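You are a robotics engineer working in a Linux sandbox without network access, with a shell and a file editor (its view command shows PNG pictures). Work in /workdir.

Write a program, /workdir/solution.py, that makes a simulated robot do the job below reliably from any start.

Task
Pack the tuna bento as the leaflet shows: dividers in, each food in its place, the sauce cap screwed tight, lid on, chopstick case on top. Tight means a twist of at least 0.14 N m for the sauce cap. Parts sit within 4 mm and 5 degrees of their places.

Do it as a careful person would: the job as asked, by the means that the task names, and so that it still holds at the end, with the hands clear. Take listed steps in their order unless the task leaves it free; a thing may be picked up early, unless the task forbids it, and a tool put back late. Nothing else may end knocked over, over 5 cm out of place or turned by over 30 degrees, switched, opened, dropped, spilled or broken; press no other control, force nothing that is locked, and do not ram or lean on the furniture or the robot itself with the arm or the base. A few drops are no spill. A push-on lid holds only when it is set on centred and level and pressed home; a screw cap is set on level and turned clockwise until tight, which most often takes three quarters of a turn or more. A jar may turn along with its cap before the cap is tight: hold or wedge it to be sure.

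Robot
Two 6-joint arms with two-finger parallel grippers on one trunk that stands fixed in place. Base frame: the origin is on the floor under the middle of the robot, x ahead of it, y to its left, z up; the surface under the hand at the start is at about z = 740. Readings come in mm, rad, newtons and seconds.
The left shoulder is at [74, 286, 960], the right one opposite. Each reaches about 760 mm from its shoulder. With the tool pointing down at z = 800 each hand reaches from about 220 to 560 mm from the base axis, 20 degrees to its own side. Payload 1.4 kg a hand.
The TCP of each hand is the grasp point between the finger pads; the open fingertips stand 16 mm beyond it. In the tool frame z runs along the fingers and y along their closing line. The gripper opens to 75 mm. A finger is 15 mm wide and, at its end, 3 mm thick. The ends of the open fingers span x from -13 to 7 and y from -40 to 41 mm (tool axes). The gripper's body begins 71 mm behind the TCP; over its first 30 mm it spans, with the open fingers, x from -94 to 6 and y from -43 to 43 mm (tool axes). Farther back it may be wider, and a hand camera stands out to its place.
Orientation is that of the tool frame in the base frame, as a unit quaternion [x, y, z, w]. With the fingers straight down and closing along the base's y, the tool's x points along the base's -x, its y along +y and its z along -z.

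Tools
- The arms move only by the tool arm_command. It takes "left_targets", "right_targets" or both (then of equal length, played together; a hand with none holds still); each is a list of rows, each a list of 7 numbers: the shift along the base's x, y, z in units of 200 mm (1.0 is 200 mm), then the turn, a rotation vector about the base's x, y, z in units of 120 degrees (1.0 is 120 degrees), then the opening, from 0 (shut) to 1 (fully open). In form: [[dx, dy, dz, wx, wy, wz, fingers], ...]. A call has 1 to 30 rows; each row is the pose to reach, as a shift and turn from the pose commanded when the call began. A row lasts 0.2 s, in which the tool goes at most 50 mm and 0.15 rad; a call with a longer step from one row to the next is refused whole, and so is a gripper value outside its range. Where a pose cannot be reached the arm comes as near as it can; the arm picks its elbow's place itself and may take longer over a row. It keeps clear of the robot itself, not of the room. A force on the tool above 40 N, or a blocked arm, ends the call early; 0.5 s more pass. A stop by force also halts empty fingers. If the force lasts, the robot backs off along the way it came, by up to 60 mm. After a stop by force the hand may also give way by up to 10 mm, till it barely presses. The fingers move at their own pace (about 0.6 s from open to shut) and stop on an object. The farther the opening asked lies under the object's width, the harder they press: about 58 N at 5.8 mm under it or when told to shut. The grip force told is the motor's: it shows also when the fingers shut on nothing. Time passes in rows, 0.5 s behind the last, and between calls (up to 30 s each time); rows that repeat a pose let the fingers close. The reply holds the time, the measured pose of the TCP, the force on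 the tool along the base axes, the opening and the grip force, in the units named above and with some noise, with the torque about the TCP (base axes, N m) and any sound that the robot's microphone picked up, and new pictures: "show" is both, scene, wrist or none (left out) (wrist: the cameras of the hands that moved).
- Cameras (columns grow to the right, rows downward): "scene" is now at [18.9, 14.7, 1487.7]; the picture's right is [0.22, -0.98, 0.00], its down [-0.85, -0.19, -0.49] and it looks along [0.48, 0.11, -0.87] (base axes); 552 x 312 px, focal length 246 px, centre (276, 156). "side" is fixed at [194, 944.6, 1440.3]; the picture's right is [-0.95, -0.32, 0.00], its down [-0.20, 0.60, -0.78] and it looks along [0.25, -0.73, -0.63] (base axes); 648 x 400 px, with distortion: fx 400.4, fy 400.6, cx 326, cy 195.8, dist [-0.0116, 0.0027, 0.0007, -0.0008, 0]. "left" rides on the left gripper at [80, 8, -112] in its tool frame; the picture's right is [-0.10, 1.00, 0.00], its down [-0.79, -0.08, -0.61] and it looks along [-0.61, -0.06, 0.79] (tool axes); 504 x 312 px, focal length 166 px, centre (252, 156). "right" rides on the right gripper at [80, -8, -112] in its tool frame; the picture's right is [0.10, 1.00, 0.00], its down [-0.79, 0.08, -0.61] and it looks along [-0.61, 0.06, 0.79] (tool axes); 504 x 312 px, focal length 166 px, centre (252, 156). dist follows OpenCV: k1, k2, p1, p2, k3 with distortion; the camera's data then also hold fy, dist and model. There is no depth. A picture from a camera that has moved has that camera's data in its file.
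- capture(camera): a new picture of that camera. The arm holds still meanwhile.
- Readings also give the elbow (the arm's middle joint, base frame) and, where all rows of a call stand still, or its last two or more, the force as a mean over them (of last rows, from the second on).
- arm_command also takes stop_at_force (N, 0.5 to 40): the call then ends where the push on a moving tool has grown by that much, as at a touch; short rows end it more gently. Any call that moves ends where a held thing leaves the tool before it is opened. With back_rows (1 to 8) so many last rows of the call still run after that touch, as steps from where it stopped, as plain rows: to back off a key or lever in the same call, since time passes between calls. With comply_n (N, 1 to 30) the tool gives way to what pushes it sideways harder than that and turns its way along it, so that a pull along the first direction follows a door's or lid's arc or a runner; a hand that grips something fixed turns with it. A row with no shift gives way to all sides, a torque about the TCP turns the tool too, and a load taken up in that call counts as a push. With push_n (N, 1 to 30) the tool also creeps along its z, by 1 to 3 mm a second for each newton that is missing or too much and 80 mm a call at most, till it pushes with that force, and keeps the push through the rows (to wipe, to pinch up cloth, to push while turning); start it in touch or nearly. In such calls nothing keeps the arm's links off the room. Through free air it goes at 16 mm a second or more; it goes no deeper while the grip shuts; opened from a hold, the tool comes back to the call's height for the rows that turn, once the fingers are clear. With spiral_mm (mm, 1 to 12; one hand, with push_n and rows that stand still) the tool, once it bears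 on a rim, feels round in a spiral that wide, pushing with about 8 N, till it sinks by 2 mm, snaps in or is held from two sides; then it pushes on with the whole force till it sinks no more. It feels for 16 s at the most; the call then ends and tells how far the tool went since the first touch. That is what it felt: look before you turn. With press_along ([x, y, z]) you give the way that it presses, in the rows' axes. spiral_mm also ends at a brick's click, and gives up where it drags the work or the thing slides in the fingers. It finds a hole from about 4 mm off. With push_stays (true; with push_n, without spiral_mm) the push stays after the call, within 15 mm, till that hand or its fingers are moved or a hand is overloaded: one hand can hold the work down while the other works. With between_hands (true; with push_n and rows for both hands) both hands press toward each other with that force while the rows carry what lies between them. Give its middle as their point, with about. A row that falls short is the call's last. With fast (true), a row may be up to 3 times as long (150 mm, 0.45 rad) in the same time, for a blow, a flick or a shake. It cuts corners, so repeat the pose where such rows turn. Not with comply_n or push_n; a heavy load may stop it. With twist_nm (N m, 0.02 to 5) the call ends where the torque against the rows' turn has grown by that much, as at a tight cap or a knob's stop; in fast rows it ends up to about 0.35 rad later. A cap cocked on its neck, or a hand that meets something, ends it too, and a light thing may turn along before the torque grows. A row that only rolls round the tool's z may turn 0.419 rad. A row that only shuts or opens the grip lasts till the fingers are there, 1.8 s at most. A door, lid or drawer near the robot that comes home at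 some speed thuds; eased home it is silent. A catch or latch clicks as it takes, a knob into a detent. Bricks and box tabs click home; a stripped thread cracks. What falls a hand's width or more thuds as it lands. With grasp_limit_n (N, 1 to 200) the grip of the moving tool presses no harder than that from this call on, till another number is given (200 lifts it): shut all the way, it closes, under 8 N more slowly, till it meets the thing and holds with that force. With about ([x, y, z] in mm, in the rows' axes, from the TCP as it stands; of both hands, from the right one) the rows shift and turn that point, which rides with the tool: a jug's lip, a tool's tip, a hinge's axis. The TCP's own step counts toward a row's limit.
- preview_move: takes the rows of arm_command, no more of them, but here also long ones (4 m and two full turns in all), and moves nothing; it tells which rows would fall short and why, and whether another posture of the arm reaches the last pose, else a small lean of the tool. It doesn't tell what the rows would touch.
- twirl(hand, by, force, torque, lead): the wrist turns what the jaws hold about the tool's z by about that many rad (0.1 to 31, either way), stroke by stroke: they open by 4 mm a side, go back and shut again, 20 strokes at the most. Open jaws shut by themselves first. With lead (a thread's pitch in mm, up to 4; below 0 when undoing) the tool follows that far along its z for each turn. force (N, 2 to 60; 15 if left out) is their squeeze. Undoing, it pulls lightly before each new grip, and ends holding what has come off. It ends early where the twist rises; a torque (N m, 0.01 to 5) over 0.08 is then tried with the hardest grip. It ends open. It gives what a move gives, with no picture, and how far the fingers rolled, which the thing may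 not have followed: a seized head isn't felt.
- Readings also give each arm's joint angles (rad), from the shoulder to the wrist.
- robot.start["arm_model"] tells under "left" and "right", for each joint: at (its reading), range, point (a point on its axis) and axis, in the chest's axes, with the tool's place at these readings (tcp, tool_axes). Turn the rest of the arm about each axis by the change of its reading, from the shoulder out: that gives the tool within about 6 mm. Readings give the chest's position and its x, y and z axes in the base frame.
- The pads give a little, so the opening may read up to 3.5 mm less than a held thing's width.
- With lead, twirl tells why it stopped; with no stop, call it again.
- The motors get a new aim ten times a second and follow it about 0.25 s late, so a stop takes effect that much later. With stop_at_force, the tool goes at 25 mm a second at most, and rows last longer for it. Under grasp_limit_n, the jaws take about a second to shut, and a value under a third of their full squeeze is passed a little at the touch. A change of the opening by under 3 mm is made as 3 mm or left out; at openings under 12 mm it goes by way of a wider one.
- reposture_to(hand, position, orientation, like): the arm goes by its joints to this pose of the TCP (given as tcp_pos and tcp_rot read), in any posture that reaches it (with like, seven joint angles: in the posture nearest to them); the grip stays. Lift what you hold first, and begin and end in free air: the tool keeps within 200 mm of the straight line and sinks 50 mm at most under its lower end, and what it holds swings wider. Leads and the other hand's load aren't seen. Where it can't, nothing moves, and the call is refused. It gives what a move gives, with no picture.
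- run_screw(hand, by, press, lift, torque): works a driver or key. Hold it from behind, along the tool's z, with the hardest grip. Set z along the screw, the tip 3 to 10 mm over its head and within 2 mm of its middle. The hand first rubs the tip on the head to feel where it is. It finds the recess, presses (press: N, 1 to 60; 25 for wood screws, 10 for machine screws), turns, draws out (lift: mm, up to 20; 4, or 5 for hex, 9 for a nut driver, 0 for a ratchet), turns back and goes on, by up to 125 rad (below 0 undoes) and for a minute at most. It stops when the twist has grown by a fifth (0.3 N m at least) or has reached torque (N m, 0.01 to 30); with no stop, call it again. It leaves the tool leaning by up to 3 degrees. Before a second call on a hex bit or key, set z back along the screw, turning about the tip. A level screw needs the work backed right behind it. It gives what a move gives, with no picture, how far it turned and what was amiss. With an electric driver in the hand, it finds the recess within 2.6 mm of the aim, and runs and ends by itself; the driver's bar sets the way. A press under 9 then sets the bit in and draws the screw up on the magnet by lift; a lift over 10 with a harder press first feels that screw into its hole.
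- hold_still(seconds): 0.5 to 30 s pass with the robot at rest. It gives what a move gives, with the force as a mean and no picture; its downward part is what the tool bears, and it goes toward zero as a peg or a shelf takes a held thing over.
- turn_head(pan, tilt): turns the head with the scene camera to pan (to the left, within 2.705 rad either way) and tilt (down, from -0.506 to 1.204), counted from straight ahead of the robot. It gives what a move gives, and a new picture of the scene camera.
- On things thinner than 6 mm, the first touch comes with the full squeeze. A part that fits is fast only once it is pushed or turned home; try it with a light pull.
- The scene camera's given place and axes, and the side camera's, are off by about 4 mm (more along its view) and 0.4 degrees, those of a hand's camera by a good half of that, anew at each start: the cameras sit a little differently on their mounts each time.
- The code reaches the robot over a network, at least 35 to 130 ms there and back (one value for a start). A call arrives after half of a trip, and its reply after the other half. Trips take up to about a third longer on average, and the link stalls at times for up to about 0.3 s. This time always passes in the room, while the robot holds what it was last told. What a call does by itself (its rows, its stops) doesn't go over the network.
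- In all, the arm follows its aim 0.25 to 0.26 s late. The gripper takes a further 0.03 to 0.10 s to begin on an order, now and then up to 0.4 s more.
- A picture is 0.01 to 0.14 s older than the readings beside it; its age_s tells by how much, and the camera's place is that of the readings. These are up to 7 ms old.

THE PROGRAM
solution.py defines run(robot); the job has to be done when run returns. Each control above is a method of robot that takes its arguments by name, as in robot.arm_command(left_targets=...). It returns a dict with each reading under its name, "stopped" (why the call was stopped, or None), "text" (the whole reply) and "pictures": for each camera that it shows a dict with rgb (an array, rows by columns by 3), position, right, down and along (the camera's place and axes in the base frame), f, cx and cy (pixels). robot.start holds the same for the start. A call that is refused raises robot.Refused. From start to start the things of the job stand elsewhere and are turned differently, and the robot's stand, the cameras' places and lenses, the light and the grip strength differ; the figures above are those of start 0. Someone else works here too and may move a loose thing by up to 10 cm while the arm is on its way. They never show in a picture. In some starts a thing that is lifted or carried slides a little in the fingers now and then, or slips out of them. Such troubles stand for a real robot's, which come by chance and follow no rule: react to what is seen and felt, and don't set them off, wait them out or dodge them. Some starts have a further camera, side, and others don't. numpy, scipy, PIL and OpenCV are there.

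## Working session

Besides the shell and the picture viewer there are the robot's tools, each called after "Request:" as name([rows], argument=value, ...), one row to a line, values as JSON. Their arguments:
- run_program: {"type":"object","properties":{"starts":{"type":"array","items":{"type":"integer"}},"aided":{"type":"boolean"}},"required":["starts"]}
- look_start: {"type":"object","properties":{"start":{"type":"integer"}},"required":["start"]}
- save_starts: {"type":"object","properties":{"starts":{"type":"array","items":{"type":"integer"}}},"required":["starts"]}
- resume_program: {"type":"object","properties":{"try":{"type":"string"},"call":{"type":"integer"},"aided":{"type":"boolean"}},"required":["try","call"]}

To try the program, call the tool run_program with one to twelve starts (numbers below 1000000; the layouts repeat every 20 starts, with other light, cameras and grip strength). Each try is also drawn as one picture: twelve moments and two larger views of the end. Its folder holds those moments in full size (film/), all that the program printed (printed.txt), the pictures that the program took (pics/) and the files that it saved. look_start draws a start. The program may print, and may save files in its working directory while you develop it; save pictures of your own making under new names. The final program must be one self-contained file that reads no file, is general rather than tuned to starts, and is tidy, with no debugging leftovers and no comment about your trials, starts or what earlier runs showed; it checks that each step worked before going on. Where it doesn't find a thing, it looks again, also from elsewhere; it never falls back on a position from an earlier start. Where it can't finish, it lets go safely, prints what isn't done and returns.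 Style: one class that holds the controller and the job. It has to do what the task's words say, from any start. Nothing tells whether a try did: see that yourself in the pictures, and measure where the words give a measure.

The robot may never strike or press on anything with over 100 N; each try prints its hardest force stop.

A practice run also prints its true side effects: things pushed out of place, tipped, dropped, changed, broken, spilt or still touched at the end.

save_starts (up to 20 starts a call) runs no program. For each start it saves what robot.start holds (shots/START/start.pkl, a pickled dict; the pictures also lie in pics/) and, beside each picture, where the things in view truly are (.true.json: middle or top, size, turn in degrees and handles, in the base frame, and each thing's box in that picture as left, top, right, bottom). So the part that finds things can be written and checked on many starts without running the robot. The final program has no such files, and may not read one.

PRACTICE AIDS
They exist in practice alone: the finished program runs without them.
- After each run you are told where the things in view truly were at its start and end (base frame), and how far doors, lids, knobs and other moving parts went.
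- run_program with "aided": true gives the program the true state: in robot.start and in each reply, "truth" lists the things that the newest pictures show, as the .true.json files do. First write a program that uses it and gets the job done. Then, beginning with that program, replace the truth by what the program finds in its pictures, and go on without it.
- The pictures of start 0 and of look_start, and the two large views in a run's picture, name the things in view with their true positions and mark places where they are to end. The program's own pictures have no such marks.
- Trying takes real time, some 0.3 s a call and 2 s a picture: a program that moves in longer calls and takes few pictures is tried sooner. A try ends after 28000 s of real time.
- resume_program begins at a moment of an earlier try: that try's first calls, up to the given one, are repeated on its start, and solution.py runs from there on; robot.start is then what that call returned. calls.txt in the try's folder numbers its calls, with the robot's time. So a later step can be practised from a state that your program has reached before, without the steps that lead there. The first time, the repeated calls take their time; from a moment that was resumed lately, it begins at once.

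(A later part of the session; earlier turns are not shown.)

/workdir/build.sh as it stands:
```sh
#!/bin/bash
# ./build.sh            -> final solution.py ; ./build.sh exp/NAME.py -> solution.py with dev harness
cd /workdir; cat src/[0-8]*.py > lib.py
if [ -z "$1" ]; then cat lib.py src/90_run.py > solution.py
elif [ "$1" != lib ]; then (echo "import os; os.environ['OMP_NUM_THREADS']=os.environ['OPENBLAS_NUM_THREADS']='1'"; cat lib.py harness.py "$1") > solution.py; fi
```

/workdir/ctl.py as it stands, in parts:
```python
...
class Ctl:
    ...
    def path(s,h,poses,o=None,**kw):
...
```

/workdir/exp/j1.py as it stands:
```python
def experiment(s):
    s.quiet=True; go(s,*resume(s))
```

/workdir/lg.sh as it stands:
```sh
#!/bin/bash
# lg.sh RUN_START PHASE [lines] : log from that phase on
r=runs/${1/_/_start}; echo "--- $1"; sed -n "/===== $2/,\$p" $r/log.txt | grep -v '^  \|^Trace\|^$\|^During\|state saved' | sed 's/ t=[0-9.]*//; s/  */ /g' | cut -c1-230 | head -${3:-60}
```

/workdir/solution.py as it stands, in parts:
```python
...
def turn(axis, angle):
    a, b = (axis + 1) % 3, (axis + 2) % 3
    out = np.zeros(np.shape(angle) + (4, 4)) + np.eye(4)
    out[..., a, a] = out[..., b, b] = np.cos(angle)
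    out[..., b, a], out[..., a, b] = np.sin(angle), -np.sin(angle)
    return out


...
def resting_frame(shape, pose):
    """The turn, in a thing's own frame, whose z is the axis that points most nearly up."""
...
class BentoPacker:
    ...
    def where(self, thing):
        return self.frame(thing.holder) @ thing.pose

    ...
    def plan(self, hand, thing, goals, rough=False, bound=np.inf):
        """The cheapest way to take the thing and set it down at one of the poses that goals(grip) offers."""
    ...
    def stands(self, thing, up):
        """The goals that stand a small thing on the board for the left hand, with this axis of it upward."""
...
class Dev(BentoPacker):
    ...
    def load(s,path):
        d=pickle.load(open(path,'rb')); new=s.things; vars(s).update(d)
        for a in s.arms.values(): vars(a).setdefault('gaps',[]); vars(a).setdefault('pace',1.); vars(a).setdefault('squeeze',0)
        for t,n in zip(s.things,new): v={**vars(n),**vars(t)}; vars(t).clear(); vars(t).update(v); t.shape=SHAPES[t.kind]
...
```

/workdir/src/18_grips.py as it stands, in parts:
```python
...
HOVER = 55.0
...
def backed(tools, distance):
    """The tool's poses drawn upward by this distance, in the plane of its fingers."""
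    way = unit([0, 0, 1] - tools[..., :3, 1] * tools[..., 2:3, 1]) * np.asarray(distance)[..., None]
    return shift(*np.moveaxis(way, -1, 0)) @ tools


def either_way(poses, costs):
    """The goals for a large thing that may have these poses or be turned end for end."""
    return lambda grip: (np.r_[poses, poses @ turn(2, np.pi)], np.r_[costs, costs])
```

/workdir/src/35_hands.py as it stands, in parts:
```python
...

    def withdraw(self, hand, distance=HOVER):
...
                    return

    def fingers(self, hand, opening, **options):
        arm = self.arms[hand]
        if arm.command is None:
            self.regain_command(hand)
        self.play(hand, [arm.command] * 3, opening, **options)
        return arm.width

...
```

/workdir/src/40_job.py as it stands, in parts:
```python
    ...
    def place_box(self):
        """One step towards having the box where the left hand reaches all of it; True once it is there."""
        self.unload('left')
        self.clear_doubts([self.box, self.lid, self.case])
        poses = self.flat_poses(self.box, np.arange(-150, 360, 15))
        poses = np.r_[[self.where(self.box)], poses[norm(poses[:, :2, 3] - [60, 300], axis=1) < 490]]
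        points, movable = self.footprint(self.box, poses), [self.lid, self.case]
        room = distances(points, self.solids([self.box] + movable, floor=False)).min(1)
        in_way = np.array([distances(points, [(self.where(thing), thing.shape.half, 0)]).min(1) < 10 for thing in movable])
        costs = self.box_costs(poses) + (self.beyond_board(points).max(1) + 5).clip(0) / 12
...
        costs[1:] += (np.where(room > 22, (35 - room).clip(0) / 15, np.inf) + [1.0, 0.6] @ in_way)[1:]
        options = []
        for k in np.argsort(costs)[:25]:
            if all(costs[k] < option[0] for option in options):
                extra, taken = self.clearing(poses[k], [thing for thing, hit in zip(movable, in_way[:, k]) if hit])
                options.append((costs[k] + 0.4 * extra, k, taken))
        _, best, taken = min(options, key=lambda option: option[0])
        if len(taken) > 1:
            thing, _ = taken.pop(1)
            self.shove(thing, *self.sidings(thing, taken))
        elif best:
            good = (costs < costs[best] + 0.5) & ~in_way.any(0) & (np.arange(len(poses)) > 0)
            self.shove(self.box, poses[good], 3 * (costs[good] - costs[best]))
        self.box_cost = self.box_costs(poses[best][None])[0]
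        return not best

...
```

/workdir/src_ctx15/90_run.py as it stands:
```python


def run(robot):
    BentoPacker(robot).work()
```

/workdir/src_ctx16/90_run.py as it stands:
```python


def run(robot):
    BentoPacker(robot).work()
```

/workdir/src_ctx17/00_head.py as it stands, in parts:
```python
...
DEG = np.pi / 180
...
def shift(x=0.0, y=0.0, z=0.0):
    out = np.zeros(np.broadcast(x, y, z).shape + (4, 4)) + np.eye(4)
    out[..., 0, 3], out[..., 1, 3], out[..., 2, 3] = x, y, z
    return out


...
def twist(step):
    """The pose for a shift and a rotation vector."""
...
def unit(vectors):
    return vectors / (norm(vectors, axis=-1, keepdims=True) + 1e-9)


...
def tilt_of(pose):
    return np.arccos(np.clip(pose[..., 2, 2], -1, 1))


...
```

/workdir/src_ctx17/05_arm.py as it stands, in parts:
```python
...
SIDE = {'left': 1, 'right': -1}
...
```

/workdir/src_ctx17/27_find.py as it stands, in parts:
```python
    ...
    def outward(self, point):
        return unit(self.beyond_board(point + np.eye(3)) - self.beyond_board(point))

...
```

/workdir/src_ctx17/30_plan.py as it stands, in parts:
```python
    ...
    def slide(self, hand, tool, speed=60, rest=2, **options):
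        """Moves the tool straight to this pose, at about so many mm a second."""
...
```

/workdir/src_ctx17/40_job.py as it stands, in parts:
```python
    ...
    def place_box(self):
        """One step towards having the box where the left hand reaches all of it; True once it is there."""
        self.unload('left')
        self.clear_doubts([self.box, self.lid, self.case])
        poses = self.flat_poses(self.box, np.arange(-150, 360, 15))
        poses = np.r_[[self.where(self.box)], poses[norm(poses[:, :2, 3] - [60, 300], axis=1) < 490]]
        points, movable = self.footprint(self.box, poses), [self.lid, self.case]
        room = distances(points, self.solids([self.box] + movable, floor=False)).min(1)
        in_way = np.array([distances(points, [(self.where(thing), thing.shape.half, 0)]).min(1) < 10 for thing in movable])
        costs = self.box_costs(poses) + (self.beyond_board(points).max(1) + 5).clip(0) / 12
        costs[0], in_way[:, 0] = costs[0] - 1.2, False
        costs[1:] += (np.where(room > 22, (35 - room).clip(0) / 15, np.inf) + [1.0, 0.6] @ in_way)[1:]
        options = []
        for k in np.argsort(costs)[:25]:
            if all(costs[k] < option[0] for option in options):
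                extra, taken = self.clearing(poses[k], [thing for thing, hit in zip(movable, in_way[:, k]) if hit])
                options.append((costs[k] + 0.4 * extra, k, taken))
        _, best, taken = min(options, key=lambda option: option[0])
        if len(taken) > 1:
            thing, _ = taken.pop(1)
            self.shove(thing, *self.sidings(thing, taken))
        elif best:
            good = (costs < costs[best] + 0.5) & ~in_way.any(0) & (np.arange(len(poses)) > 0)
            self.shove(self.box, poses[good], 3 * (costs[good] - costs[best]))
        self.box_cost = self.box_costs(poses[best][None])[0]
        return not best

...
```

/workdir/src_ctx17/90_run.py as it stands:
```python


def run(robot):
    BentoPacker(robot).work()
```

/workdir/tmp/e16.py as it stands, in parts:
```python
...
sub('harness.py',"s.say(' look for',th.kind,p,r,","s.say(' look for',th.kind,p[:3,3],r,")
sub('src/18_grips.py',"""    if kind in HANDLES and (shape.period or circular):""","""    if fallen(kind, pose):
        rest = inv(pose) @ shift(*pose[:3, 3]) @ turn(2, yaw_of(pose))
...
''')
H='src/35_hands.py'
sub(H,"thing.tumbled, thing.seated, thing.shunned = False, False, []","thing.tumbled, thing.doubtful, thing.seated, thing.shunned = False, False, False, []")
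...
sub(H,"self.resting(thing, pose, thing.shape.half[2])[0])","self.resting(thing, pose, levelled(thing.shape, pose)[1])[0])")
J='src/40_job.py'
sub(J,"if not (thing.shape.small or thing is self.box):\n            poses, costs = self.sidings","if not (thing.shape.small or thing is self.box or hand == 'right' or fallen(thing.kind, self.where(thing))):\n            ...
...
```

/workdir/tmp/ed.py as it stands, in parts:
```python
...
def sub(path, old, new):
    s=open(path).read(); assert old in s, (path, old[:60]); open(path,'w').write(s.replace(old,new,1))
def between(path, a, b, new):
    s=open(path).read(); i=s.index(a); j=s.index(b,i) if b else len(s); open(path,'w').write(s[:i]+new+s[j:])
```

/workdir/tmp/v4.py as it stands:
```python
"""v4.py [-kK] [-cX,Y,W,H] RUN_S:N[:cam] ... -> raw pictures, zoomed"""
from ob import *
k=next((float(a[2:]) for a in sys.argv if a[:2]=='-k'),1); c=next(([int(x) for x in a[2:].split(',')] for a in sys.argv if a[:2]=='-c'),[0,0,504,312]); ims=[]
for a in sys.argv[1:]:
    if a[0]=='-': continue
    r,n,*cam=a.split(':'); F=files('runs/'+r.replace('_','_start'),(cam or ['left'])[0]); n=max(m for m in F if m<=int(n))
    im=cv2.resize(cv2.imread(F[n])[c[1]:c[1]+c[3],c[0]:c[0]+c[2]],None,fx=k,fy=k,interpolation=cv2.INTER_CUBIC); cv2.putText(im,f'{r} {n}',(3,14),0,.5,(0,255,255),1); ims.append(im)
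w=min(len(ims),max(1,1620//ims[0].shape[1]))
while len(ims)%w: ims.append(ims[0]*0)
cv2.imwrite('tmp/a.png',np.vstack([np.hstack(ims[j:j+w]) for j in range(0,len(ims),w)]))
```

```bash
cd /workdir; cp -r src src_ctx17; cat > tmp/e1.py <<'E'
from ed import *
between('src/35_hands.py','    def withdraw(self','    def fingers(self','''    def withdraw(self, hand, distance=HOVER):
        """Draws the hand up.  At the end of its reach it goes partly along its fingers, or leans outward."""
        tool = self.tool(hand)
        axis = np.cross(unit(tool[:3, 3] - [60, 300 * SIDE[hand], tool[2, 3]]), [0, 0, 1]) @ tool[:3, :3]
        for lean in (0, 0.08, 0.16, 0.25, 0.4):
            for goal in (backed(tool, distance), backed(tool, distance / 2) @ shift(z=-distance / 2)):
                if self.slide(hand, goal @ twist(np.r_[0, 0, 0, lean * axis])):
                    return

''')
sub('src/40_job.py',"costs[0], in_way[:, 0] = costs[0] - 1.2, False","costs[0], in_way[:, 0] = costs[0] - 1.2 + 20 * (tilt_of(poses[0]) > 2.2 * DEG), False")
sub('src/18_grips.py',"tools\n\n\n\ndef either_way","tools\n\n\ndef either_way")
E
cd tmp && python e1.py; cd ..; ./lg.sh 051_482 rice 120 | grep -v FAILED | cut -c1-200 | head -70
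```

```text
--- 051_482
[602] ===== rice
[602] PICK rice ball right [ 497.4 -112.8 764.6] tilt 0 tool tilt 0 askew 0 open 68/48 cost 0.1/0.4 -> [345.3 10.8 764.5] yaw -20 tilt 0
[611] grasp miss [ 1.1 0.8 -2.3 0.3 0.2 -0.1] width 45.4 force 7.3
[613] FORCED DROP rice ball right [503.1, -95.6, 831.0] [([586.0, -246.0, 754.0], -179.0, 0), ([506.0, -101.0, 764.0], -106.0, 0)]
[613] arm_command {'stopped': 'forced drop'}
placing the rice ball: the rice ball slipped out of the fingers
[613] setback 1
[619] look for rice ball [ 500.6 -109.1 764.5] 30 from 615 0.61 tilt 0
[619] PICK rice ball right [ 501.7 -110. 764.8] tilt 0 tool tilt 0 askew 0 open 51/31 cost 0.3/0.6 -> [345.3 10.8 764.5] yaw 70 tilt 0
[630] GAUGE rice ball 30.9 31.0 [0]
[630] grasp miss [ 1.1 -0.7 0.9 0.2 -0.1 0. ] width 29.4 force 6.0
[638] PICK rice ball left [346.7 12.2 764.5] tilt 0 tool tilt 0 askew 0 open 68/48 cost 0.2/1.7 -> [510.2 392.2 774.6] yaw 89 tilt 0
[649] grasp miss [-0.8 1.3 0.5 -0.4 -0.1 0.1] width 45.1 force 8.0
[659] release [-0.2 0.9 2. 0.3 0. 0. ] width 45.4 true [1. 0. 2.] yaw 0 tilt 0
[663] SITS rice ball [ 1.9 -1.1 -0. ] yaw 0.4 tilt 0.0 true [ 2. -1. 0.] yaw 0 tilt 0
[663] PICK rice ball right [ 578.2 -257. 754.6] tilt 0 tool tilt 0 askew 0 open 51/31 cost 1.8/1.9 -> [345.3 10.8 764.5] yaw 90 tilt 0
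[690] GAUGE rice ball 30.9 31.0 [0]
[690] grasp miss [ 0.5 -0.6 0.2 -0.2 -0.1 0.2] width 30.7 force 0.7
[692] FORCED DROP rice ball right [594.8, -243.7, 835.2] [([621.0, -247.0, 755.0], 175.0, 90), ([503.0, 397.0, 774.0], -90.0, 0)]
[692] arm_command {'stopped': 'forced drop'}
placing the rice ball: the rice ball slipped out of the fingers
[692] setback 2
[698] look for rice ball [ 585.1 -258.7 764.5] 30 from 693 0.54 tilt 0
[698] PICK rice ball right [ 614.4 -258.4 755. ] tilt 0 tool tilt 45 askew 0 open 68/48 cost 4.4/4.5 -> [345.3 10.8 764.5] yaw 120 tilt 0
[708] grasp miss [-2.7 1. 1. 0.2 -0.7 -0.1] width 47.4 force 2.6
[718] PICK rice ball left [346.9 11.2 764.5] tilt 0 tool tilt 0 askew 0 open 51/31 cost 0.1/0.4 -> [345.3 10.8 764.5] yaw 130 tilt 0
[730] GAUGE rice ball 29.1 31.0 [90]
[730] grasp miss [-0.3 -1. -1.3 0.4 -0.2 0.1] width 28.8 force 1.2
[740] PICK rice ball left [270. 396. 765.5] tilt 90 tool tilt 0 askew 0 open 49/29 cost 0.3/0.4 -> [345.3 10.8 765.6] yaw 90 tilt 90
[750] grasp miss [-0.2 -0.5 -0.1 -0.2 -0.2 0.3] width 28.2 force 3.5
[759] PICK rice ball left [271.7 397.1 765.5] tilt 90 tool tilt 1 askew 0 open 49/29 cost 0.2/0.3 -> [345.3 10.8 765.7] yaw 71 tilt 90
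[769] grasp miss [-0.2 0.8 -0.3 -0.5 -0.1 -0.3] width 27.8 force 6.0
[780] PICK rice ball left [269.2 397. 765.5] tilt 90 tool tilt 0 askew 0 open 49/29 cost 0.2/0.3 -> [345.3 10.8 765.5] yaw -130 tilt 90
[791] grasp miss [ 0.6 0.5 0.2 -0.3 0.3 0.1] width 27.8 force 5.3
[800] PICK rice ball left [270.9 396.6 765.5] tilt 90 tool tilt 0 askew 0 open 49/29 cost 0.2/0.3 -> [345.3 10.8 765.6] yaw -170 tilt 90
[810] grasp miss [ 0.4 -0.2 -0.1 -0.4 -0.1 0.1] width 27.8 force 6.4
[819] PICK rice ball left [271.9 398. 765.5] tilt 90 tool tilt 0 askew 0 open 49/29 cost 0.2/0.3 -> [345.3 10.8 765.6] yaw -110 tilt 90
[829] grasp miss [-0.3 0.6 -0.6 -0.2 -0.2 0.6] width 27.8 force 5.8
[838] PICK rice ball left [271.4 397.3 765.5] tilt 90 tool tilt 1 askew 0 open 49/29 cost 0.2/0.4 -> [345.3 10.8 765.8] yaw -89 tilt 90
[849] grasp miss [-0.1 1.2 0.6 -0.7 0.1 -0.1] width 27.8 force 5.8
[860] PICK rice ball left [269.9 397.7 765.5] tilt 90 tool tilt 0 askew 0 open 49/29 cost 0.1/0.3 -> [345.3 10.8 765.5] yaw 50 tilt 90
[872] grasp miss [-0. 0.4 -0.6 -0.3 0. 0.1] width 27.8 force 6.0
[881] PICK rice ball left [270.1 398.4 765.5] tilt 90 tool tilt 0 askew 0 open 49/29 cost 0.2/0.3 -> [345.3 10.8 765.6] yaw 50 tilt 90
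[891] grasp miss [-0.2 1.4 0. -0.9 -0. 0.2] width 27.8 force 6.2
[900] PICK rice ball left [271.9 397.2 765.5] tilt 90 tool tilt 0 askew 0 open 49/29 cost 0.2/0.3 -> [345.3 10.8 765.6] yaw 90 tilt 90
[910] grasp miss [ 0.2 0.3 -1.3 -0.2 -0.1 -0. ] width 27.8 force 5.5
[921] PICK rice ball left [271.8 399.3 765.5] tilt 90 tool tilt 0 askew 0 open 49/29 cost 0.1/0.3 -> [345.3 10.8 765.5] yaw -130 tilt 90
[933] grasp miss [-0.4 1.4 -0.6 -0.4 0. 0.1] width 27.8 force 5.4
[942] PICK rice ball left [271.5 396.9 765.5] tilt 90 tool tilt 0 askew 0 open 49/29 cost 0.2/0.4 -> [345.3 10.8 765.6] yaw -50 tilt 90
[953] grasp miss [ 0.1 -1.2 -1.1 0. -0.1 0. ] width 27.8 force 6.0
[962] PICK rice ball left [269. 396.6 765.5] tilt 90 tool tilt 0 askew 0 open 49/29 cost 0.1/0.2 -> [345.3 10.8 765.5] yaw -50 tilt 90
[972] grasp miss [ 0.6 -1.1 -0.4 -0.2 0.1 -0. ] width 27.8 force 5.7
[981] PICK rice ball left [271.7 397.7 765.5] tilt 90 tool tilt 0 askew 0 open 49/29 cost 0.3/0.4 -> [345.3 10.8 765.6] yaw -50 tilt 90
[991] grasp miss [-0.6 1.3 -1.4 -0.6 -0.3 0.3] width 27.8 force 6.4
[1001] PICK rice ball left [271. 397.7 765.5] tilt 90 tool tilt 0 askew 0 open 49/29 cost 0.2/0.3 -> [345.3 10.8 765.7] yaw -90 tilt 90
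[1012] grasp miss [-0.8 -0.4 -2. 0.2 -0.7 -0.2] width 29.1 force 0.9
[1021] PICK rice ball left [270.1 397.6 765.5] tilt 90 tool tilt 0 askew 0 open 49/29 cost 0.2/0.3 -> [345.3 10.8 765.6] yaw 30 tilt 90
[1032] grasp miss [ 0.1 -0.3 -0.4 -0.2 -0. 0.2] width 28.5 force 2.5
[1041] PICK rice ball left [271.4 397.4 765.5] tilt 90 tool tilt 0 askew 0 open 49/29 cost 0.1/0.2 -> [345.3 10.8 765.5] yaw 50 tilt 90
[1048] grasp miss [ 0.3 -1.2 0.2 0.1 -0.2 -0.2] width 27.8 force 5.2
[1058] PICK rice ball left [268.6 396.2 765.5] tilt 90 tool tilt 0 askew 0 open 49/29 cost 0.2/0.3 -> [345.3 10.8 765.6] yaw 70 tilt 90
[1068] grasp miss [-0.4 -0.3 0.8 0.2 -0.3 -0.2] width 27.8 force 5.7
RuntimeError: placing the rice ball did not succeed
```

```bash
cd /workdir; ./lg.sh 051_497 pot 60 | cut -c1-200 | head -50; cat src/25_track.py
```

```text
--- 051_497
[929] ===== pot
[929] PICK pot right [ 544.4 -122.3 764.4] tilt 0 tool tilt 0 askew 0 open 56/36 cost 0.3/1.2 -> [362.9 -26.4 764.5] yaw -120 tilt 0
[937] grasp miss [-0.3 0.9 -0.4 -0.3 -0.2 0.3] width 35.0 force 12.7
[940] FORCED DROP pot right [415.3, -73.4, 827.6] []
[940] arm_command {'stopped': 'forced drop'}
placing the pot: the pot slipped out of the fingers
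[940] setback 1
[946] see pot FAILED 0.40 0.23
[946] see pot FAILED 0.52 0.39
[946] see pot FAILED 0.32 0.24
[946] see pot FAILED 0.30 0.15
[946] see pot FAILED 0.26 0.21
[946] see pot FAILED 0.23 0.16
[946] see pot FAILED 0.49 0.29
[946] see pot FAILED 0.26 0.27
[946] see pot FAILED 0.23 0.11
[946] see pot FAILED 0.26 0.25
[946] see pot FAILED 0.19 0.27
[946] see pot FAILED 0.12 0.10
[946] see pot FAILED 0.17 0.14
[946] see pot FAILED 0.50 0.39
[946] see pot FAILED 0.35 0.35
[946] see pot FAILED 0.52 0.38
[946] see pot FAILED 0.33 0.25
[946] see pot FAILED 0.29 0.51
[946] see pot FAILED 0.37 0.41
[946] see pot FAILED 0.34 0.43
[946] see pot FAILED 0.36 0.38
[946] see pot FAILED 0.30 0.12
[946] see pot FAILED 0.30 0.20
[946] see pot FAILED 0.35 0.14
[946] see pot FAILED 0.22 0.08
[946] see pot FAILED 0.24 0.32
[946] see pot FAILED 0.23 0.16
[946] see pot FAILED 0.45 0.36
[946] see pot FAILED 0.25 0.12
[946] see pot FAILED 0.61 0.38
[946] see pot FAILED 0.40 0.29
[946] see pot FAILED 0.24 0.53
[946] look for pot [420.7 -66.8 764.5] 30 from 942 0.21 tilt 0
[958] look for pot [287. 66.7 758.2] 30 from 952 0.00 
[963] look for pot [ 288.4 -181.2 758. ] 30 from 958 0.00 
[963] table views
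[992] look for pot [283.3 687.8 758.1] 30 from 987 0.00 
[992] table views
placing the pot: the pot is not to be found
[1013] setback 2
[1013] table views
[1041] look for pot [286.9 106.8 758.2] 30 from 1036 0.00 
    # ------------------------------------------------------------ seeing

    def view_of(self, camera, picture):
        view = make_view(picture)
        if camera in self.arms:
            arm = self.arms[camera]
            tool = view.pose @ inv(CAMERA_MOUNT[camera])
            arm.gaps.append((forward(camera, arm.q) - tool)[:3, 3])
            self.joints_moved(arm, inverse(camera, shift(*np.median(arm.gaps[-41:], 0)) @ tool))
            view.hand, view.q, view.slack = camera, arm.q, arm.slack
            mask_hand(view, arm.width)
        spots = np.c_[tuple(grid(np.linspace(-0.9, 0.9, 30), np.linspace(-0.95, 0.95, 70), [1]))] * BOARD_HALF
        board = shift(470, 80, BOARD_Z - 5) if self.board is None else self.board
        pixels, seen = look_up(view, project(view, carry(inv(self.camera(view)) @ board, spots)))
        balance = board_balance(pixels[seen])
        if balance is not None:
            self.gains.setdefault(camera, []).append(balance)
        develop(view, picture['rgb'], np.median(self.gains.get(camera, [np.ones(3)])[-9:], 0))
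        return view

    def picture(self, hand):
        """A view from the hand's camera, taken again if the arm had not yet come to rest."""
        for _ in range(3):
            before = self.arms[hand].q
            view = self.view_of(hand, self.robot.capture(camera=hand)['pictures'][hand])
            if abs(view.q - before).max() < 0.01:
                break
        return view

    def camera(self, view):
        if view.hand is None:
            return view.pose
        errors = self.arms[view.hand].errors
        return true_tool(view.hand, view.q, view.slack, errors) @ true_mount(view.hand, errors)

    def frame(self, holder):
        """A thing's pose is kept in the frame of what holds it: a hand, the box, or None for the room."""
        return np.eye(4) if holder is None else self.where(self.box) if holder == 'box' else self.tool(holder)

    def where(self, thing):
        return self.frame(thing.holder) @ thing.pose

    def known(self, without=()):
        return [thing for thing in self.things if thing.pose is not None and thing not in without
                and (thing.holder != 'box' or self.box.pose is not None)]

    def blocks(self, frame=np.eye(4), without=()):
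        """The boxes that stand for all known things but these, in this frame."""
        known = self.known(without)
        into = [shift(*-thing.shape.boxes[:, 0].T) @ inv(self.where(thing)) @ frame for thing in known]
        return (np.concatenate(into + [np.zeros((0, 4, 4))]),
                np.concatenate([thing.shape.boxes[:, 1] for thing in known] + [np.zeros((0, 3))]))

    def spread(self, thing, pose, sideways, up, tilt, yaw):
        """Covariance in a thing's own frame, from spreads along and about the room's axes."""
        yaw = yaw if thing.shape.period or tilt_of(pose) > 1 else 0
        axes = np.kron(np.eye(2), pose[:3, :3])
        return axes.T @ np.diag(np.square([sideways, sideways, up, tilt, tilt, yaw])) @ axes

    def assume(self, thing, pose, cov, holder=None):
        """Starts a thing's estimate afresh from its pose in the room."""
        thing.pose, thing.holder, thing.ignored = inv(self.frame(holder)) @ pose, holder, False
        self.cov[thing.rows], self.cov[:, thing.rows] = 0, 0
        self.cov[np.ix_(thing.rows, thing.rows)] = cov

    def loosen(self, thing, sideways, up=0.0, tilt=0.0, yaw=0.0):
        self.cov[np.ix_(thing.rows, thing.rows)] += self.spread(thing, self.where(thing), sideways, up, tilt, yaw)

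    def expect(self, view, thing, change=np.zeros(84)):
        """The thing's pose in the camera's frame, and its slopes by the arms' errors, the box's pose and its own."""
        changes = change + np.vstack([np.zeros(84), 1e-5 * np.eye(84)])
        errors = {hand: arm.errors + changes[:, arm.rows] for hand, arm in self.arms.items()}
        camera = true_tool(view.hand, view.q, view.slack, errors[view.hand]) @ true_mount(view.hand, errors[view.hand])
        frame = np.eye(4)
        if thing.holder == 'box':
            frame = self.where(self.box) @ twist(changes[:, self.box.rows])
        elif thing.holder:
            arm = self.arms[thing.holder]
            frame = true_tool(thing.holder, arm.q, arm.slack, errors[thing.holder])
        poses = inv(camera) @ frame @ thing.pose @ twist(changes[:, 78:])
        return poses[0], untwist(inv(poses[0]) @ poses[1:]).T / 1e-5

    def fuse(self, view, thing, seen, info):
        """Kalman update with a pose seen by a hand's camera.  Returns how unlikely it was, or None if it is refused."""
        rows = np.r_[:78, thing.rows]
        ray, (depth, tilt) = inv(seen)[:3, 3], (0.5, 0.8) if thing.holder == view.hand else (0.05, 0.04)
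        shaded = thing.holder == 'box' and thing.shape.small and thing not in (self.pot, self.cap)
        noise = np.diag(np.square([1.5 if shaded else 0.15] * 3
                                  + [tilt if thing.shape.small else 0.2 / thing.shape.half.max()] * 3))
        noise[:3, :3] += np.outer(ray, ray) * depth**2 * thing.shape.small
        change = np.zeros(len(self.cov))
        for _ in range(3):
            expected, slopes = self.expect(view, thing, change[rows])
            news = untwist(inv(expected) @ seen) + slopes @ change[rows]
            shared = self.cov[:, rows] @ slopes.T
            narrowing = np.eye(6) + info @ (1.01 * slopes @ shared[rows] + noise)
            trust = np.linalg.solve(narrowing, info)
            change = shared @ trust @ news
        if news @ trust @ news > 35:
            return None
        self.cov = self.cov - shared @ trust @ shared.T
        self.cov = (self.cov + self.cov.T) / 2
        for arm in self.arms.values():
            arm.errors = arm.errors + change[arm.rows]
        for other in self.things:
            if other.pose is not None:
                other.pose = other.pose @ twist(change[other.rows])
        return news @ trust @ news + np.linalg.slogdet(narrowing)[1]

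    def observe(self, view, thing):
        """Looks for the thing where it is expected and takes in what the view shows.

        Returns how well the view bears the estimate out, or 0 if the thing isn't there.
        """
        rows, shape = np.r_[:78, thing.rows], looks(thing.kind, self.where(thing))
        pose, slopes = self.expect(view, thing)
        cov = slopes @ self.cov[np.ix_(rows, rows)] @ slopes.T
        blocks = self.blocks(self.camera(view), [thing])
        if thing.holder == view.hand and self.arms[view.hand].width > 18:
            view = SimpleNamespace(**{**vars(view), 'free': np.ones_like(view.free)})
        blur = np.sqrt(np.trace(cov[:3, :3]) + np.trace(cov[3:, 3:]) * shape.half.max()**2)
        start, _, share = search(view, shape, pose, cov, blocks, self.rng, int(np.clip(2 * np.log(blur), 0, 7)))
        if blur > 8:
            cov = cov * (8 / blur)**2 + np.diag(np.square([1.5] * 3 + [0.015] * 3))
        starts = [(start, (3, 2, 2) if shape.small or blur < 4 else (8, 5, 3, 2, 2))]
        starts += [(pose, (5, 3, 2, 2))] * (shape.small or shape.lined)
        starts += [(start, (16, 10, 6, 3, 2, 2))] * bool(shape.lined and blur > 12)
        seen, info, found = max((fit_edges(view, shape, each, 4 * cov, blocks, reaches) for each, reaches in starts),
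                                key=lambda fit: fit[2])
        self.stats = share, found, start, seen
        if shape.lined:
            needed = 0.25 if self.lid.holder == view.hand else 0.42
        else:
            needed = 0.55 if share < 0.2 else 0.4 if shape.small else 0.3
        fits = raw_side_fits(view, seen, blocks) if thing.kind == 'tuna' else 1
        if found < needed or fits < 0.3:
            return 0
        surprise = self.fuse(view, thing, seen, info)
        return 0 if surprise is None else found * fits * np.exp(-surprise / 70)

    def snapshot(self):
        return self.cov.copy(), [thing.pose for thing in self.things], [arm.errors.copy() for arm in self.arms.values()]

    def restore(self, cov, poses, errors):
        self.cov = cov.copy()
        for thing, pose in zip(self.things, poses):
            thing.pose = pose
        for arm, values in zip(self.arms.values(), errors):
            arm.errors = values.copy()

    def choose(self, views, thing, ways):
        """Keeps that one of the ways (pose, covariance) for the thing which the views bear out best, and tells how well.
        If none of them suits a dropped thing, it may lean on something."""
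        trials = [(0, self.snapshot())]
        strays = [(pose, cov + leaning(thing.shape)) for pose, cov in ways if thing.tumbled and thing.holder is None]
        for odds, some in ((1, ways), (0.75, strays)):
            for pose, cov in some * bool(max(trial[0] for trial in trials) < 0.5 * odds):
                self.assume(thing, pose, cov, thing.holder)
                likelihood = odds - 0.1 * tilt_of(pose) * (thing.tumbled and tilt_of(pose) > 1)
                trials.append((likelihood * np.mean([self.observe(view, thing) for view in views]), self.snapshot()))
                self.restore(*trials[0][1])
        merit, state = max(trials, key=lambda trial: trial[0])
        self.restore(*state)
        self.merits = [trial[0] for trial in trials]
        return merit

    def shown(self, view, thing):
        """The share of the thing's outline that ought to show in the view."""
        camera = self.camera(view)
        points = carry(inv(camera) @ self.where(thing), corner_points(thing.shape) * [1, 1, 0] + [0, 0, thing.shape.half[2]])
        free = look_up(view, project(view, points))[1] & (points[:, 2] > 30)
        return np.mean(free & ~hidden(np.zeros(3), points, self.blocks(camera, [thing])))
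```

```bash
cd /workdir; cat tmp/h2.py; cat tmp/ob.py | head -40; cat tmp/d2.py; python tmp/v4.py 051_497:943:right 051_497:944:right 051_497:946:right 051_497:948:right 051_497:950:right 051_497:952:right; ls runs/051_start497/pics | sed -n '/^09[34]/p' | head -30
```

```text
import sys,pickle,os; sys.path.insert(0,'/workdir'); os.chdir('/workdir/tmp/mock')
from solution import *
for r,k,c,y,z in((421,0,[326,150.8,759.3],[.5,0,-.866],[-.866,0,-.5]),(423,0,[432.6,234.7,759.9],[-.5,0,-.866],[-.866,0,.5]),(464,1,[333.6,14.8,759.9],[-.5,0,.866],[.866,0,.5]),(442,2,[279.1,49.1,758.8],[-.5,0,-.866],[-.866,0,.5])):
    s=BentoPacker(SimpleNamespace(start=pickle.load(open('/workdir/shots/0/start.pkl','rb')))); Dev.load(s,f'/workdir/runs/049_start{r}/box.state')
    th=s.dividers[0] if k==0 else min(s.dividers[1:],key=lambda t:norm(t.pose[:3,3]-c))
    if k: s.dividers[0].pose=None
    if r==464: [t for t in s.dividers[1:] if t is not th][0].pose=None
    P=shift(*c); P[:3,:3]=np.c_[np.cross(y,z),y,z]; th.pose=P
    a,f=handles(th.kind,P); G=grip_poses(a,f,np.zeros((len(a),5)))[0]; T=P@G
    print(r,[(t.pose[:3,3].round()) for t in s.dividers if t.pose is not None],'crowd',s.crowding(T,f[:,0],th)[0],'awk',s.awkwardness('left',T),s.awkwardness('right',T))
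    for h in SIDE: print('   ',h,[round(g.cost,1) for g in islice(s.grips(h,th,h=='left'),4)])
from off import *
import json
def stream(path):
    f=open(path,'rb')
    while True:
        try: yield pickle.load(f)
        except Exception: return
def rundir(r): return sorted(glob.glob(f'runs/{r}*'))[0]
def pic(run,n,cam):
    j=json.load(open(f'{run}/pics/{n:03d}_{cam}.json')); j=j.get('camera',j); j['rgb']=cv2.imread(f'{run}/pics/{n:03d}_{cam}.png')[...,::-1].copy(); return j
import functools
@functools.cache
def files(run,cam):
    F=sorted([f for f in glob.glob(f'{run}/pics/*_{cam}.png') if '/000_' not in f],key=lambda f:int(f.split('/')[-1].split('_')[0]))
    N=[n for n,name,kw,r in stream(run+'/calls.pkl') if kw.get('camera')==cam or (name=='turn_head' and cam=='scene')]
    return dict(zip(N[::-1],F[::-1]) if len(F)>len(N) else zip(N,F))
def oview(run,o):
    rgb=cv2.imread(files(run,o['hand'])[o['n']])[...,::-1].copy()
    v=make_view(dict(rgb=rgb,position=[0,0,0],right=[1,0,0],down=[0,1,0],along=[0,0,1],f=166.2,cx=252,cy=156)); develop(v,rgb,np.ones(3) if o['gains'] is None else o['gains']); v.hand=o['hand']; v.rgb=rgb; mask_hand(v,o['width']); return v
def show(run,o,k=2,crop=None,Ms=('M0','M1')):
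    v=oview(run,o); im=up(v.rgb,k); sh=SHAPES[o['kind']]
    for M,c in zip(Ms,((0,0,255),(0,255,255))): draw(im,v,sh,o[M] if isinstance(M,str) else M,k,c)
    if crop:
        u,w=np.clip(project(v,o['M1'][:3,3]),crop,[504-crop,312-crop]).astype(int); im=im[(w-crop)*k:(w+crop)*k,(u-crop)*k:(u+crop)*k].copy()
    cv2.putText(im,f"{run[-6:]} {o['n']} {'ok' if o['ok'] else 'FAIL'}",(3,14),0,.5,(255,255,0),1); return im
"""d2.py RUN_S:STATE:FROM:kind:n1,n2,n3 -> look_for on recorded views"""
import sys,time; sys.path.insert(0,'/workdir/tmp')
from rp import *
m=module(); os.makedirs('/workdir/tmp/rp',exist_ok=True); os.chdir('/workdir/tmp/rp')
for a in sys.argv[1:]:
    run,state,first,kind,ns,at=a.split(':'); run='/workdir/runs/'+run.replace('_','_start'); r=Replay(run,9999); s=m.Dev(r); s.quiet=True
    s.load(f'{run}/{state}.state'); ns=[int(n) for n in ns.split(',')]; at=np.array([float(v) for v in at.split(',')]); V=[]
    th=min([t for t in s.things if t.kind.startswith(kind)],key=lambda t:np.linalg.norm(s.where(t)[:2,3]-at)); th.tumbled=th.doubtful=True
    if state=='box': [s.forget(t) for t in s.dividers if t is not th]
    for n in range(int(first),max(ns)+1):
        if n not in r.calls: continue
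        s.robot.n=n
        if 'left_joint angles' in r.calls[n][3] and n not in r.files: s.take_readings(r.calls[n][3])
        if n in r.files and n>=ns[0]-8:
            v=s.view_of(*r.picture(n)); s.take_bearings(v)
            if n in ns: V.append(v)
    s.views_round=lambda t,p,rad:(V,np.r_[at-rad,at+rad]); s.say=lambda *a:None; t0=time.time()
    ok=s.look_for(th,s.where(th),30); P=s.where(th) if th.pose is not None else np.eye(4)
    print(a,'merit %.2f'%ok,P[:3,3].round(0),'yaw %.0f tilt %.0f'%(m.yaw_of(P)/m.DEG,m.tilt_of(P)/m.DEG),'top',P[:3,2].round(2),np.round(s.merits,2).round(2).tolist(),'%.0fs'%(time.time()-t0))
    if m.fallen(th.kind,P): print('  slots',[round(float(m.slots_fit(v,th.kind,np.linalg.inv(s.camera(v))@P))) for v in V])
094_right.json
094_right.png
```

View /workdir/tmp/a.png

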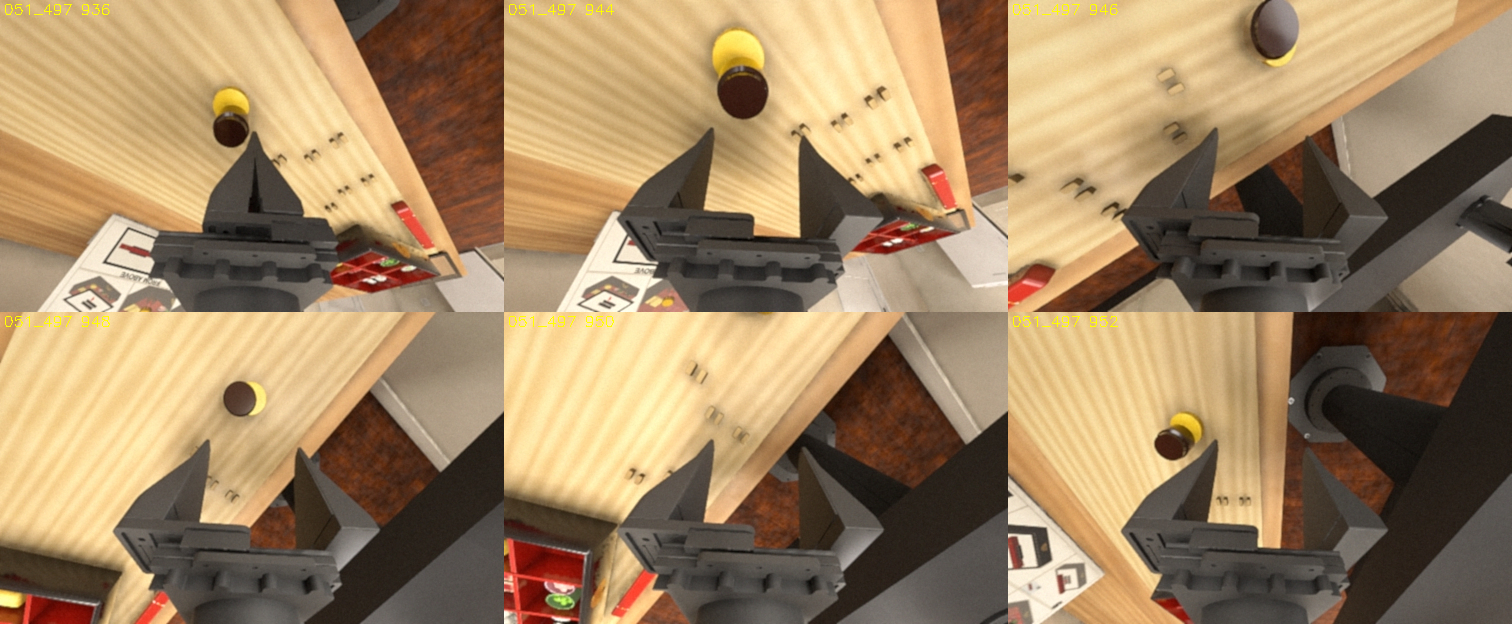

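```bash
cd /workdir; ./build.sh exp/j1.py; cat > tmp/h3.py <<'E'
import sys,pickle,os; sys.path.insert(0,'/workdir'); os.chdir('/workdir/tmp/mock')
from solution import *
s=BentoPacker(SimpleNamespace(start=pickle.load(open('/workdir/shots/0/start.pkl','rb')))); Dev.load(s,'/workdir/runs/051_start482/omelette.state')
th=[t for t in s.things if t.kind=='rice ball'][0]
print('box',s.where(s.box)[:3,3])
for xy in ((270,396),(345,11),(330,200),(400,100)):
  for yaw in (0,.8,1.6,2.4):
    th.pose=shift(*xy,765.5)@turn(2,yaw)@turn(1,np.pi/2); th.ambiguous=False
    out=[]
    for up,rough in ((np.eye(3)[2],False),(resting_frame(th.shape,th.pose)[:3,2],True)):
        w=s.plan('left',th,s.stands(th,up),rough,22); out.append(None if w is None else (round(w.cost,1),round(w.grip.cost,1),w.grip.width,w.goal[:2,3].round()))
    print(xy,yaw,out)
E
python tmp/h3.py
```

```text
box [464.7 294.4 777.5]
(270, 396) 0 [None, (np.float64(0.2), np.float64(0.1), np.float64(29.000000000000004), array([345.,  11.]))]
(270, 396) 0.8 [(np.float64(3.2), np.float64(1.8), np.float64(48.00000000000001), array([345.,  11.])), (np.float64(0.6), np.float64(0.4), np.float64(48.00000000000001), array([345.,  11.]))]
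(270, 396) 1.6 [(np.float64(2.5), np.float64(1.9), np.float64(48.00000000000001), array([345.,  11.])), (np.float64(0.2), np.float64(0.1), np.float64(48.00000000000001), array([345.,  11.]))]
(270, 396) 2.4 [None, (np.float64(0.8), np.float64(0.6), np.float64(29.000000000000004), array([345.,  11.]))]
(345, 11) 0 [None, (np.float64(0.3), np.float64(0.2), np.float64(29.000000000000004), array([345.,  11.]))]
(345, 11) 0.8 [(np.float64(2.5), np.float64(1.9), np.float64(48.00000000000001), array([345.,  11.])), (np.float64(0.3), np.float64(0.1), np.float64(29.000000000000004), array([345.,  11.]))]
(345, 11) 1.6 [(np.float64(4.7), np.float64(1.3), np.float64(48.00000000000001), array([345.,  11.])), (np.float64(0.3), np.float64(0.2), np.float64(48.00000000000001), array([345.,  11.]))]
(345, 11) 2.4 [(np.float64(4.3), np.float64(1.8), np.float64(48.00000000000001), array([345.,  11.])), (np.float64(0.3), np.float64(0.2), np.float64(29.000000000000004), array([345.,  11.]))]
(330, 200) 0 [None, (np.float64(0.3), np.float64(0.1), np.float64(29.000000000000004), array([345.,  11.]))]
(330, 200) 0.8 [None, (np.float64(0.8), np.float64(0.6), np.float64(48.00000000000001), array([345.,  11.]))]
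(330, 200) 1.6 [(np.float64(4.8), np.float64(2.3), np.float64(48.00000000000001), array([345.,  11.])), (np.float64(0.7), np.float64(0.6), np.float64(29.000000000000004), array([345.,  11.]))]
(330, 200) 2.4 [(np.float64(4.8), np.float64(1.5), np.float64(48.00000000000001), array([345.,  11.])), (np.float64(0.8), np.float64(0.7), np.float64(29.000000000000004), array([345.,  11.]))]
(400, 100) 0 [None, (np.float64(0.4), np.float64(0.2), np.float64(29.000000000000004), array([345.,  11.]))]
(400, 100) 0.8 [None, (np.float64(0.3), np.float64(0.2), np.float64(29.000000000000004), array([345.,  11.]))]
(400, 100) 1.6 [(np.float64(4.7), np.float64(1.3), np.float64(48.00000000000001), array([345.,  11.])), (np.float64(0.4), np.float64(0.3), np.float64(29.000000000000004), array([345.,  11.]))]
(400, 100) 2.4 [(np.float64(4.3), np.float64(1.8), np.float64(48.00000000000001), array([345.,  11.])), (np.float64(0.3), np.float64(0.2), np.float64(48.00000000000001), array([345.,  11.]))]
```

```bash
cd /workdir; ./lg.sh 051_484 rice 200 | grep -v FAILED | cut -c1-220 | head -32; ./lg.sh 051_496 dividers 200 | grep -v FAILED | cut -c1-200 | head -14
```

```text
--- 051_484
[624] ===== rice
[624] PICK rice ball right [ 603.5 -182. 754.4] tilt 0 tool tilt 35 askew 0 open 51/31 cost 1.4/1.5 -> [349.5 16.3 764.5] yaw -30 tilt 0
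[639] GAUGE rice ball 30.8 31.0 [0]
[639] grasp miss [-1.4 0.1 1.1 0.2 -0.3 -0.1] width 30.4 force 1.7
[648] PICK rice ball left [348.7 16.3 764.5] tilt 0 tool tilt 0 askew 0 open 68/48 cost 0.2/1.7 -> [505.4 371.8 774.3] yaw -90 tilt 0
[660] grasp miss [-1.6 0.5 0.5 0. -0.4 0. ] width 47.9 force 3.0
[663] FORCED DROP rice ball left [499.8, 309.0, 843.3] [([487.0, 252.0, 790.0], 89.0, 0), ([589.0, -266.0, 760.0], 82.0, 18)]
[663] arm_command {'stopped': 'forced drop'}
placing the rice ball: the rice ball slipped out of the fingers
[663] setback 1
[668] look for rice ball [502.2 302.2 764.5] 30 from 663 0.00 
[674] table views
[702] look for rice ball [629.7 236.4 754.6] 30 from 696 0.00 
[706] look for rice ball [481.4 247.8 802. ] 30 from 702 0.55 tilt 1
placing the rice ball: no hand can take the rice ball
[706] setback 2
[710] look for rice ball [492.1 248.9 788.4] 30 from 706 0.52 tilt 1
placing the rice ball: no hand can take the rice ball
[710] setback 3
[714] look for rice ball [491.4 249. 792.8] 30 from 710 0.00 
[724] look for rice ball [629.7 258.2 754.8] 30 from 720 0.00 
[728] look for rice ball [409.5 285.4 790.1] 30 from 724 0.00 
[728] table views
[756] look for rice ball [629.2 256.8 754.7] 30 from 749 0.00 
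[756] table views
placing the rice ball: the rice ball is not to be found
[778] setback 4
[778] table views
[807] look for rice ball [629.5 232.6 754.8] 30 from 801 0.00 
[811] look for rice ball [403. 328.2 812.8] 30 from 807 0.00 
[811] table views
--- 051_496
[140] ===== dividers
[140] PICK long divider left [342.4 14.4 766.7] tilt 0 tool tilt 0 askew 0 open 25/5 cost 0.0/0.0 -> [463.6 278.2 776.9] yaw 89 tilt 0
[151] grasp miss [-0.5 0.4 -1.7 -0.3 -0.1 0.1] width 4.3 force 52.9
[152] arm_command {'stopped': 'stopped in row 6 (left hand): the held thing left the tool; the commanded pose is now the measured one'}
placing the long divider: the long divider slipped out of the fingers
[152] setback 1
[161] look for long divider [342.8 14.8 767. ] 30 from 154 0.61 tilt 90
[161] FALLEN long divider None [327.4 15.8 762.9] [-0. -0. -1.] [-1. 0. 0.] [463.4 279.2 777.4]
[161] PICK long divider right [327.4 15.8 762.9] tilt 90 tool tilt 16 askew 0 open 54/34 cost 0.3/0.3 -> [327.4 15.8 762.9] yaw 89 tilt 90
[173] grasp miss [-2.4 -1.5 1.6 0.4 -1. -0.1] width 32.8 force 53.2
[178] PICK long divider left [270.6 -29.4 897.4] tilt 21 tool tilt 21 askew 0 open 25/5 cost 0.0/0.0
[190] grasp miss [ 0.2 -0.1 0.7 -0. -0.1 -0.3] width 4.3 force 52.7
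[197] FORCED DROP long divider left [273.5, 18.6, 936.6] [([279.0, -18.0, 787.0], -179.0, 90)]
```

```bash
cd /workdir; python tmp/v4.py 051_484:704 051_484:706 051_484:708 051_484:710 051_484:712 051_484:714
```

```text
(no output)
```

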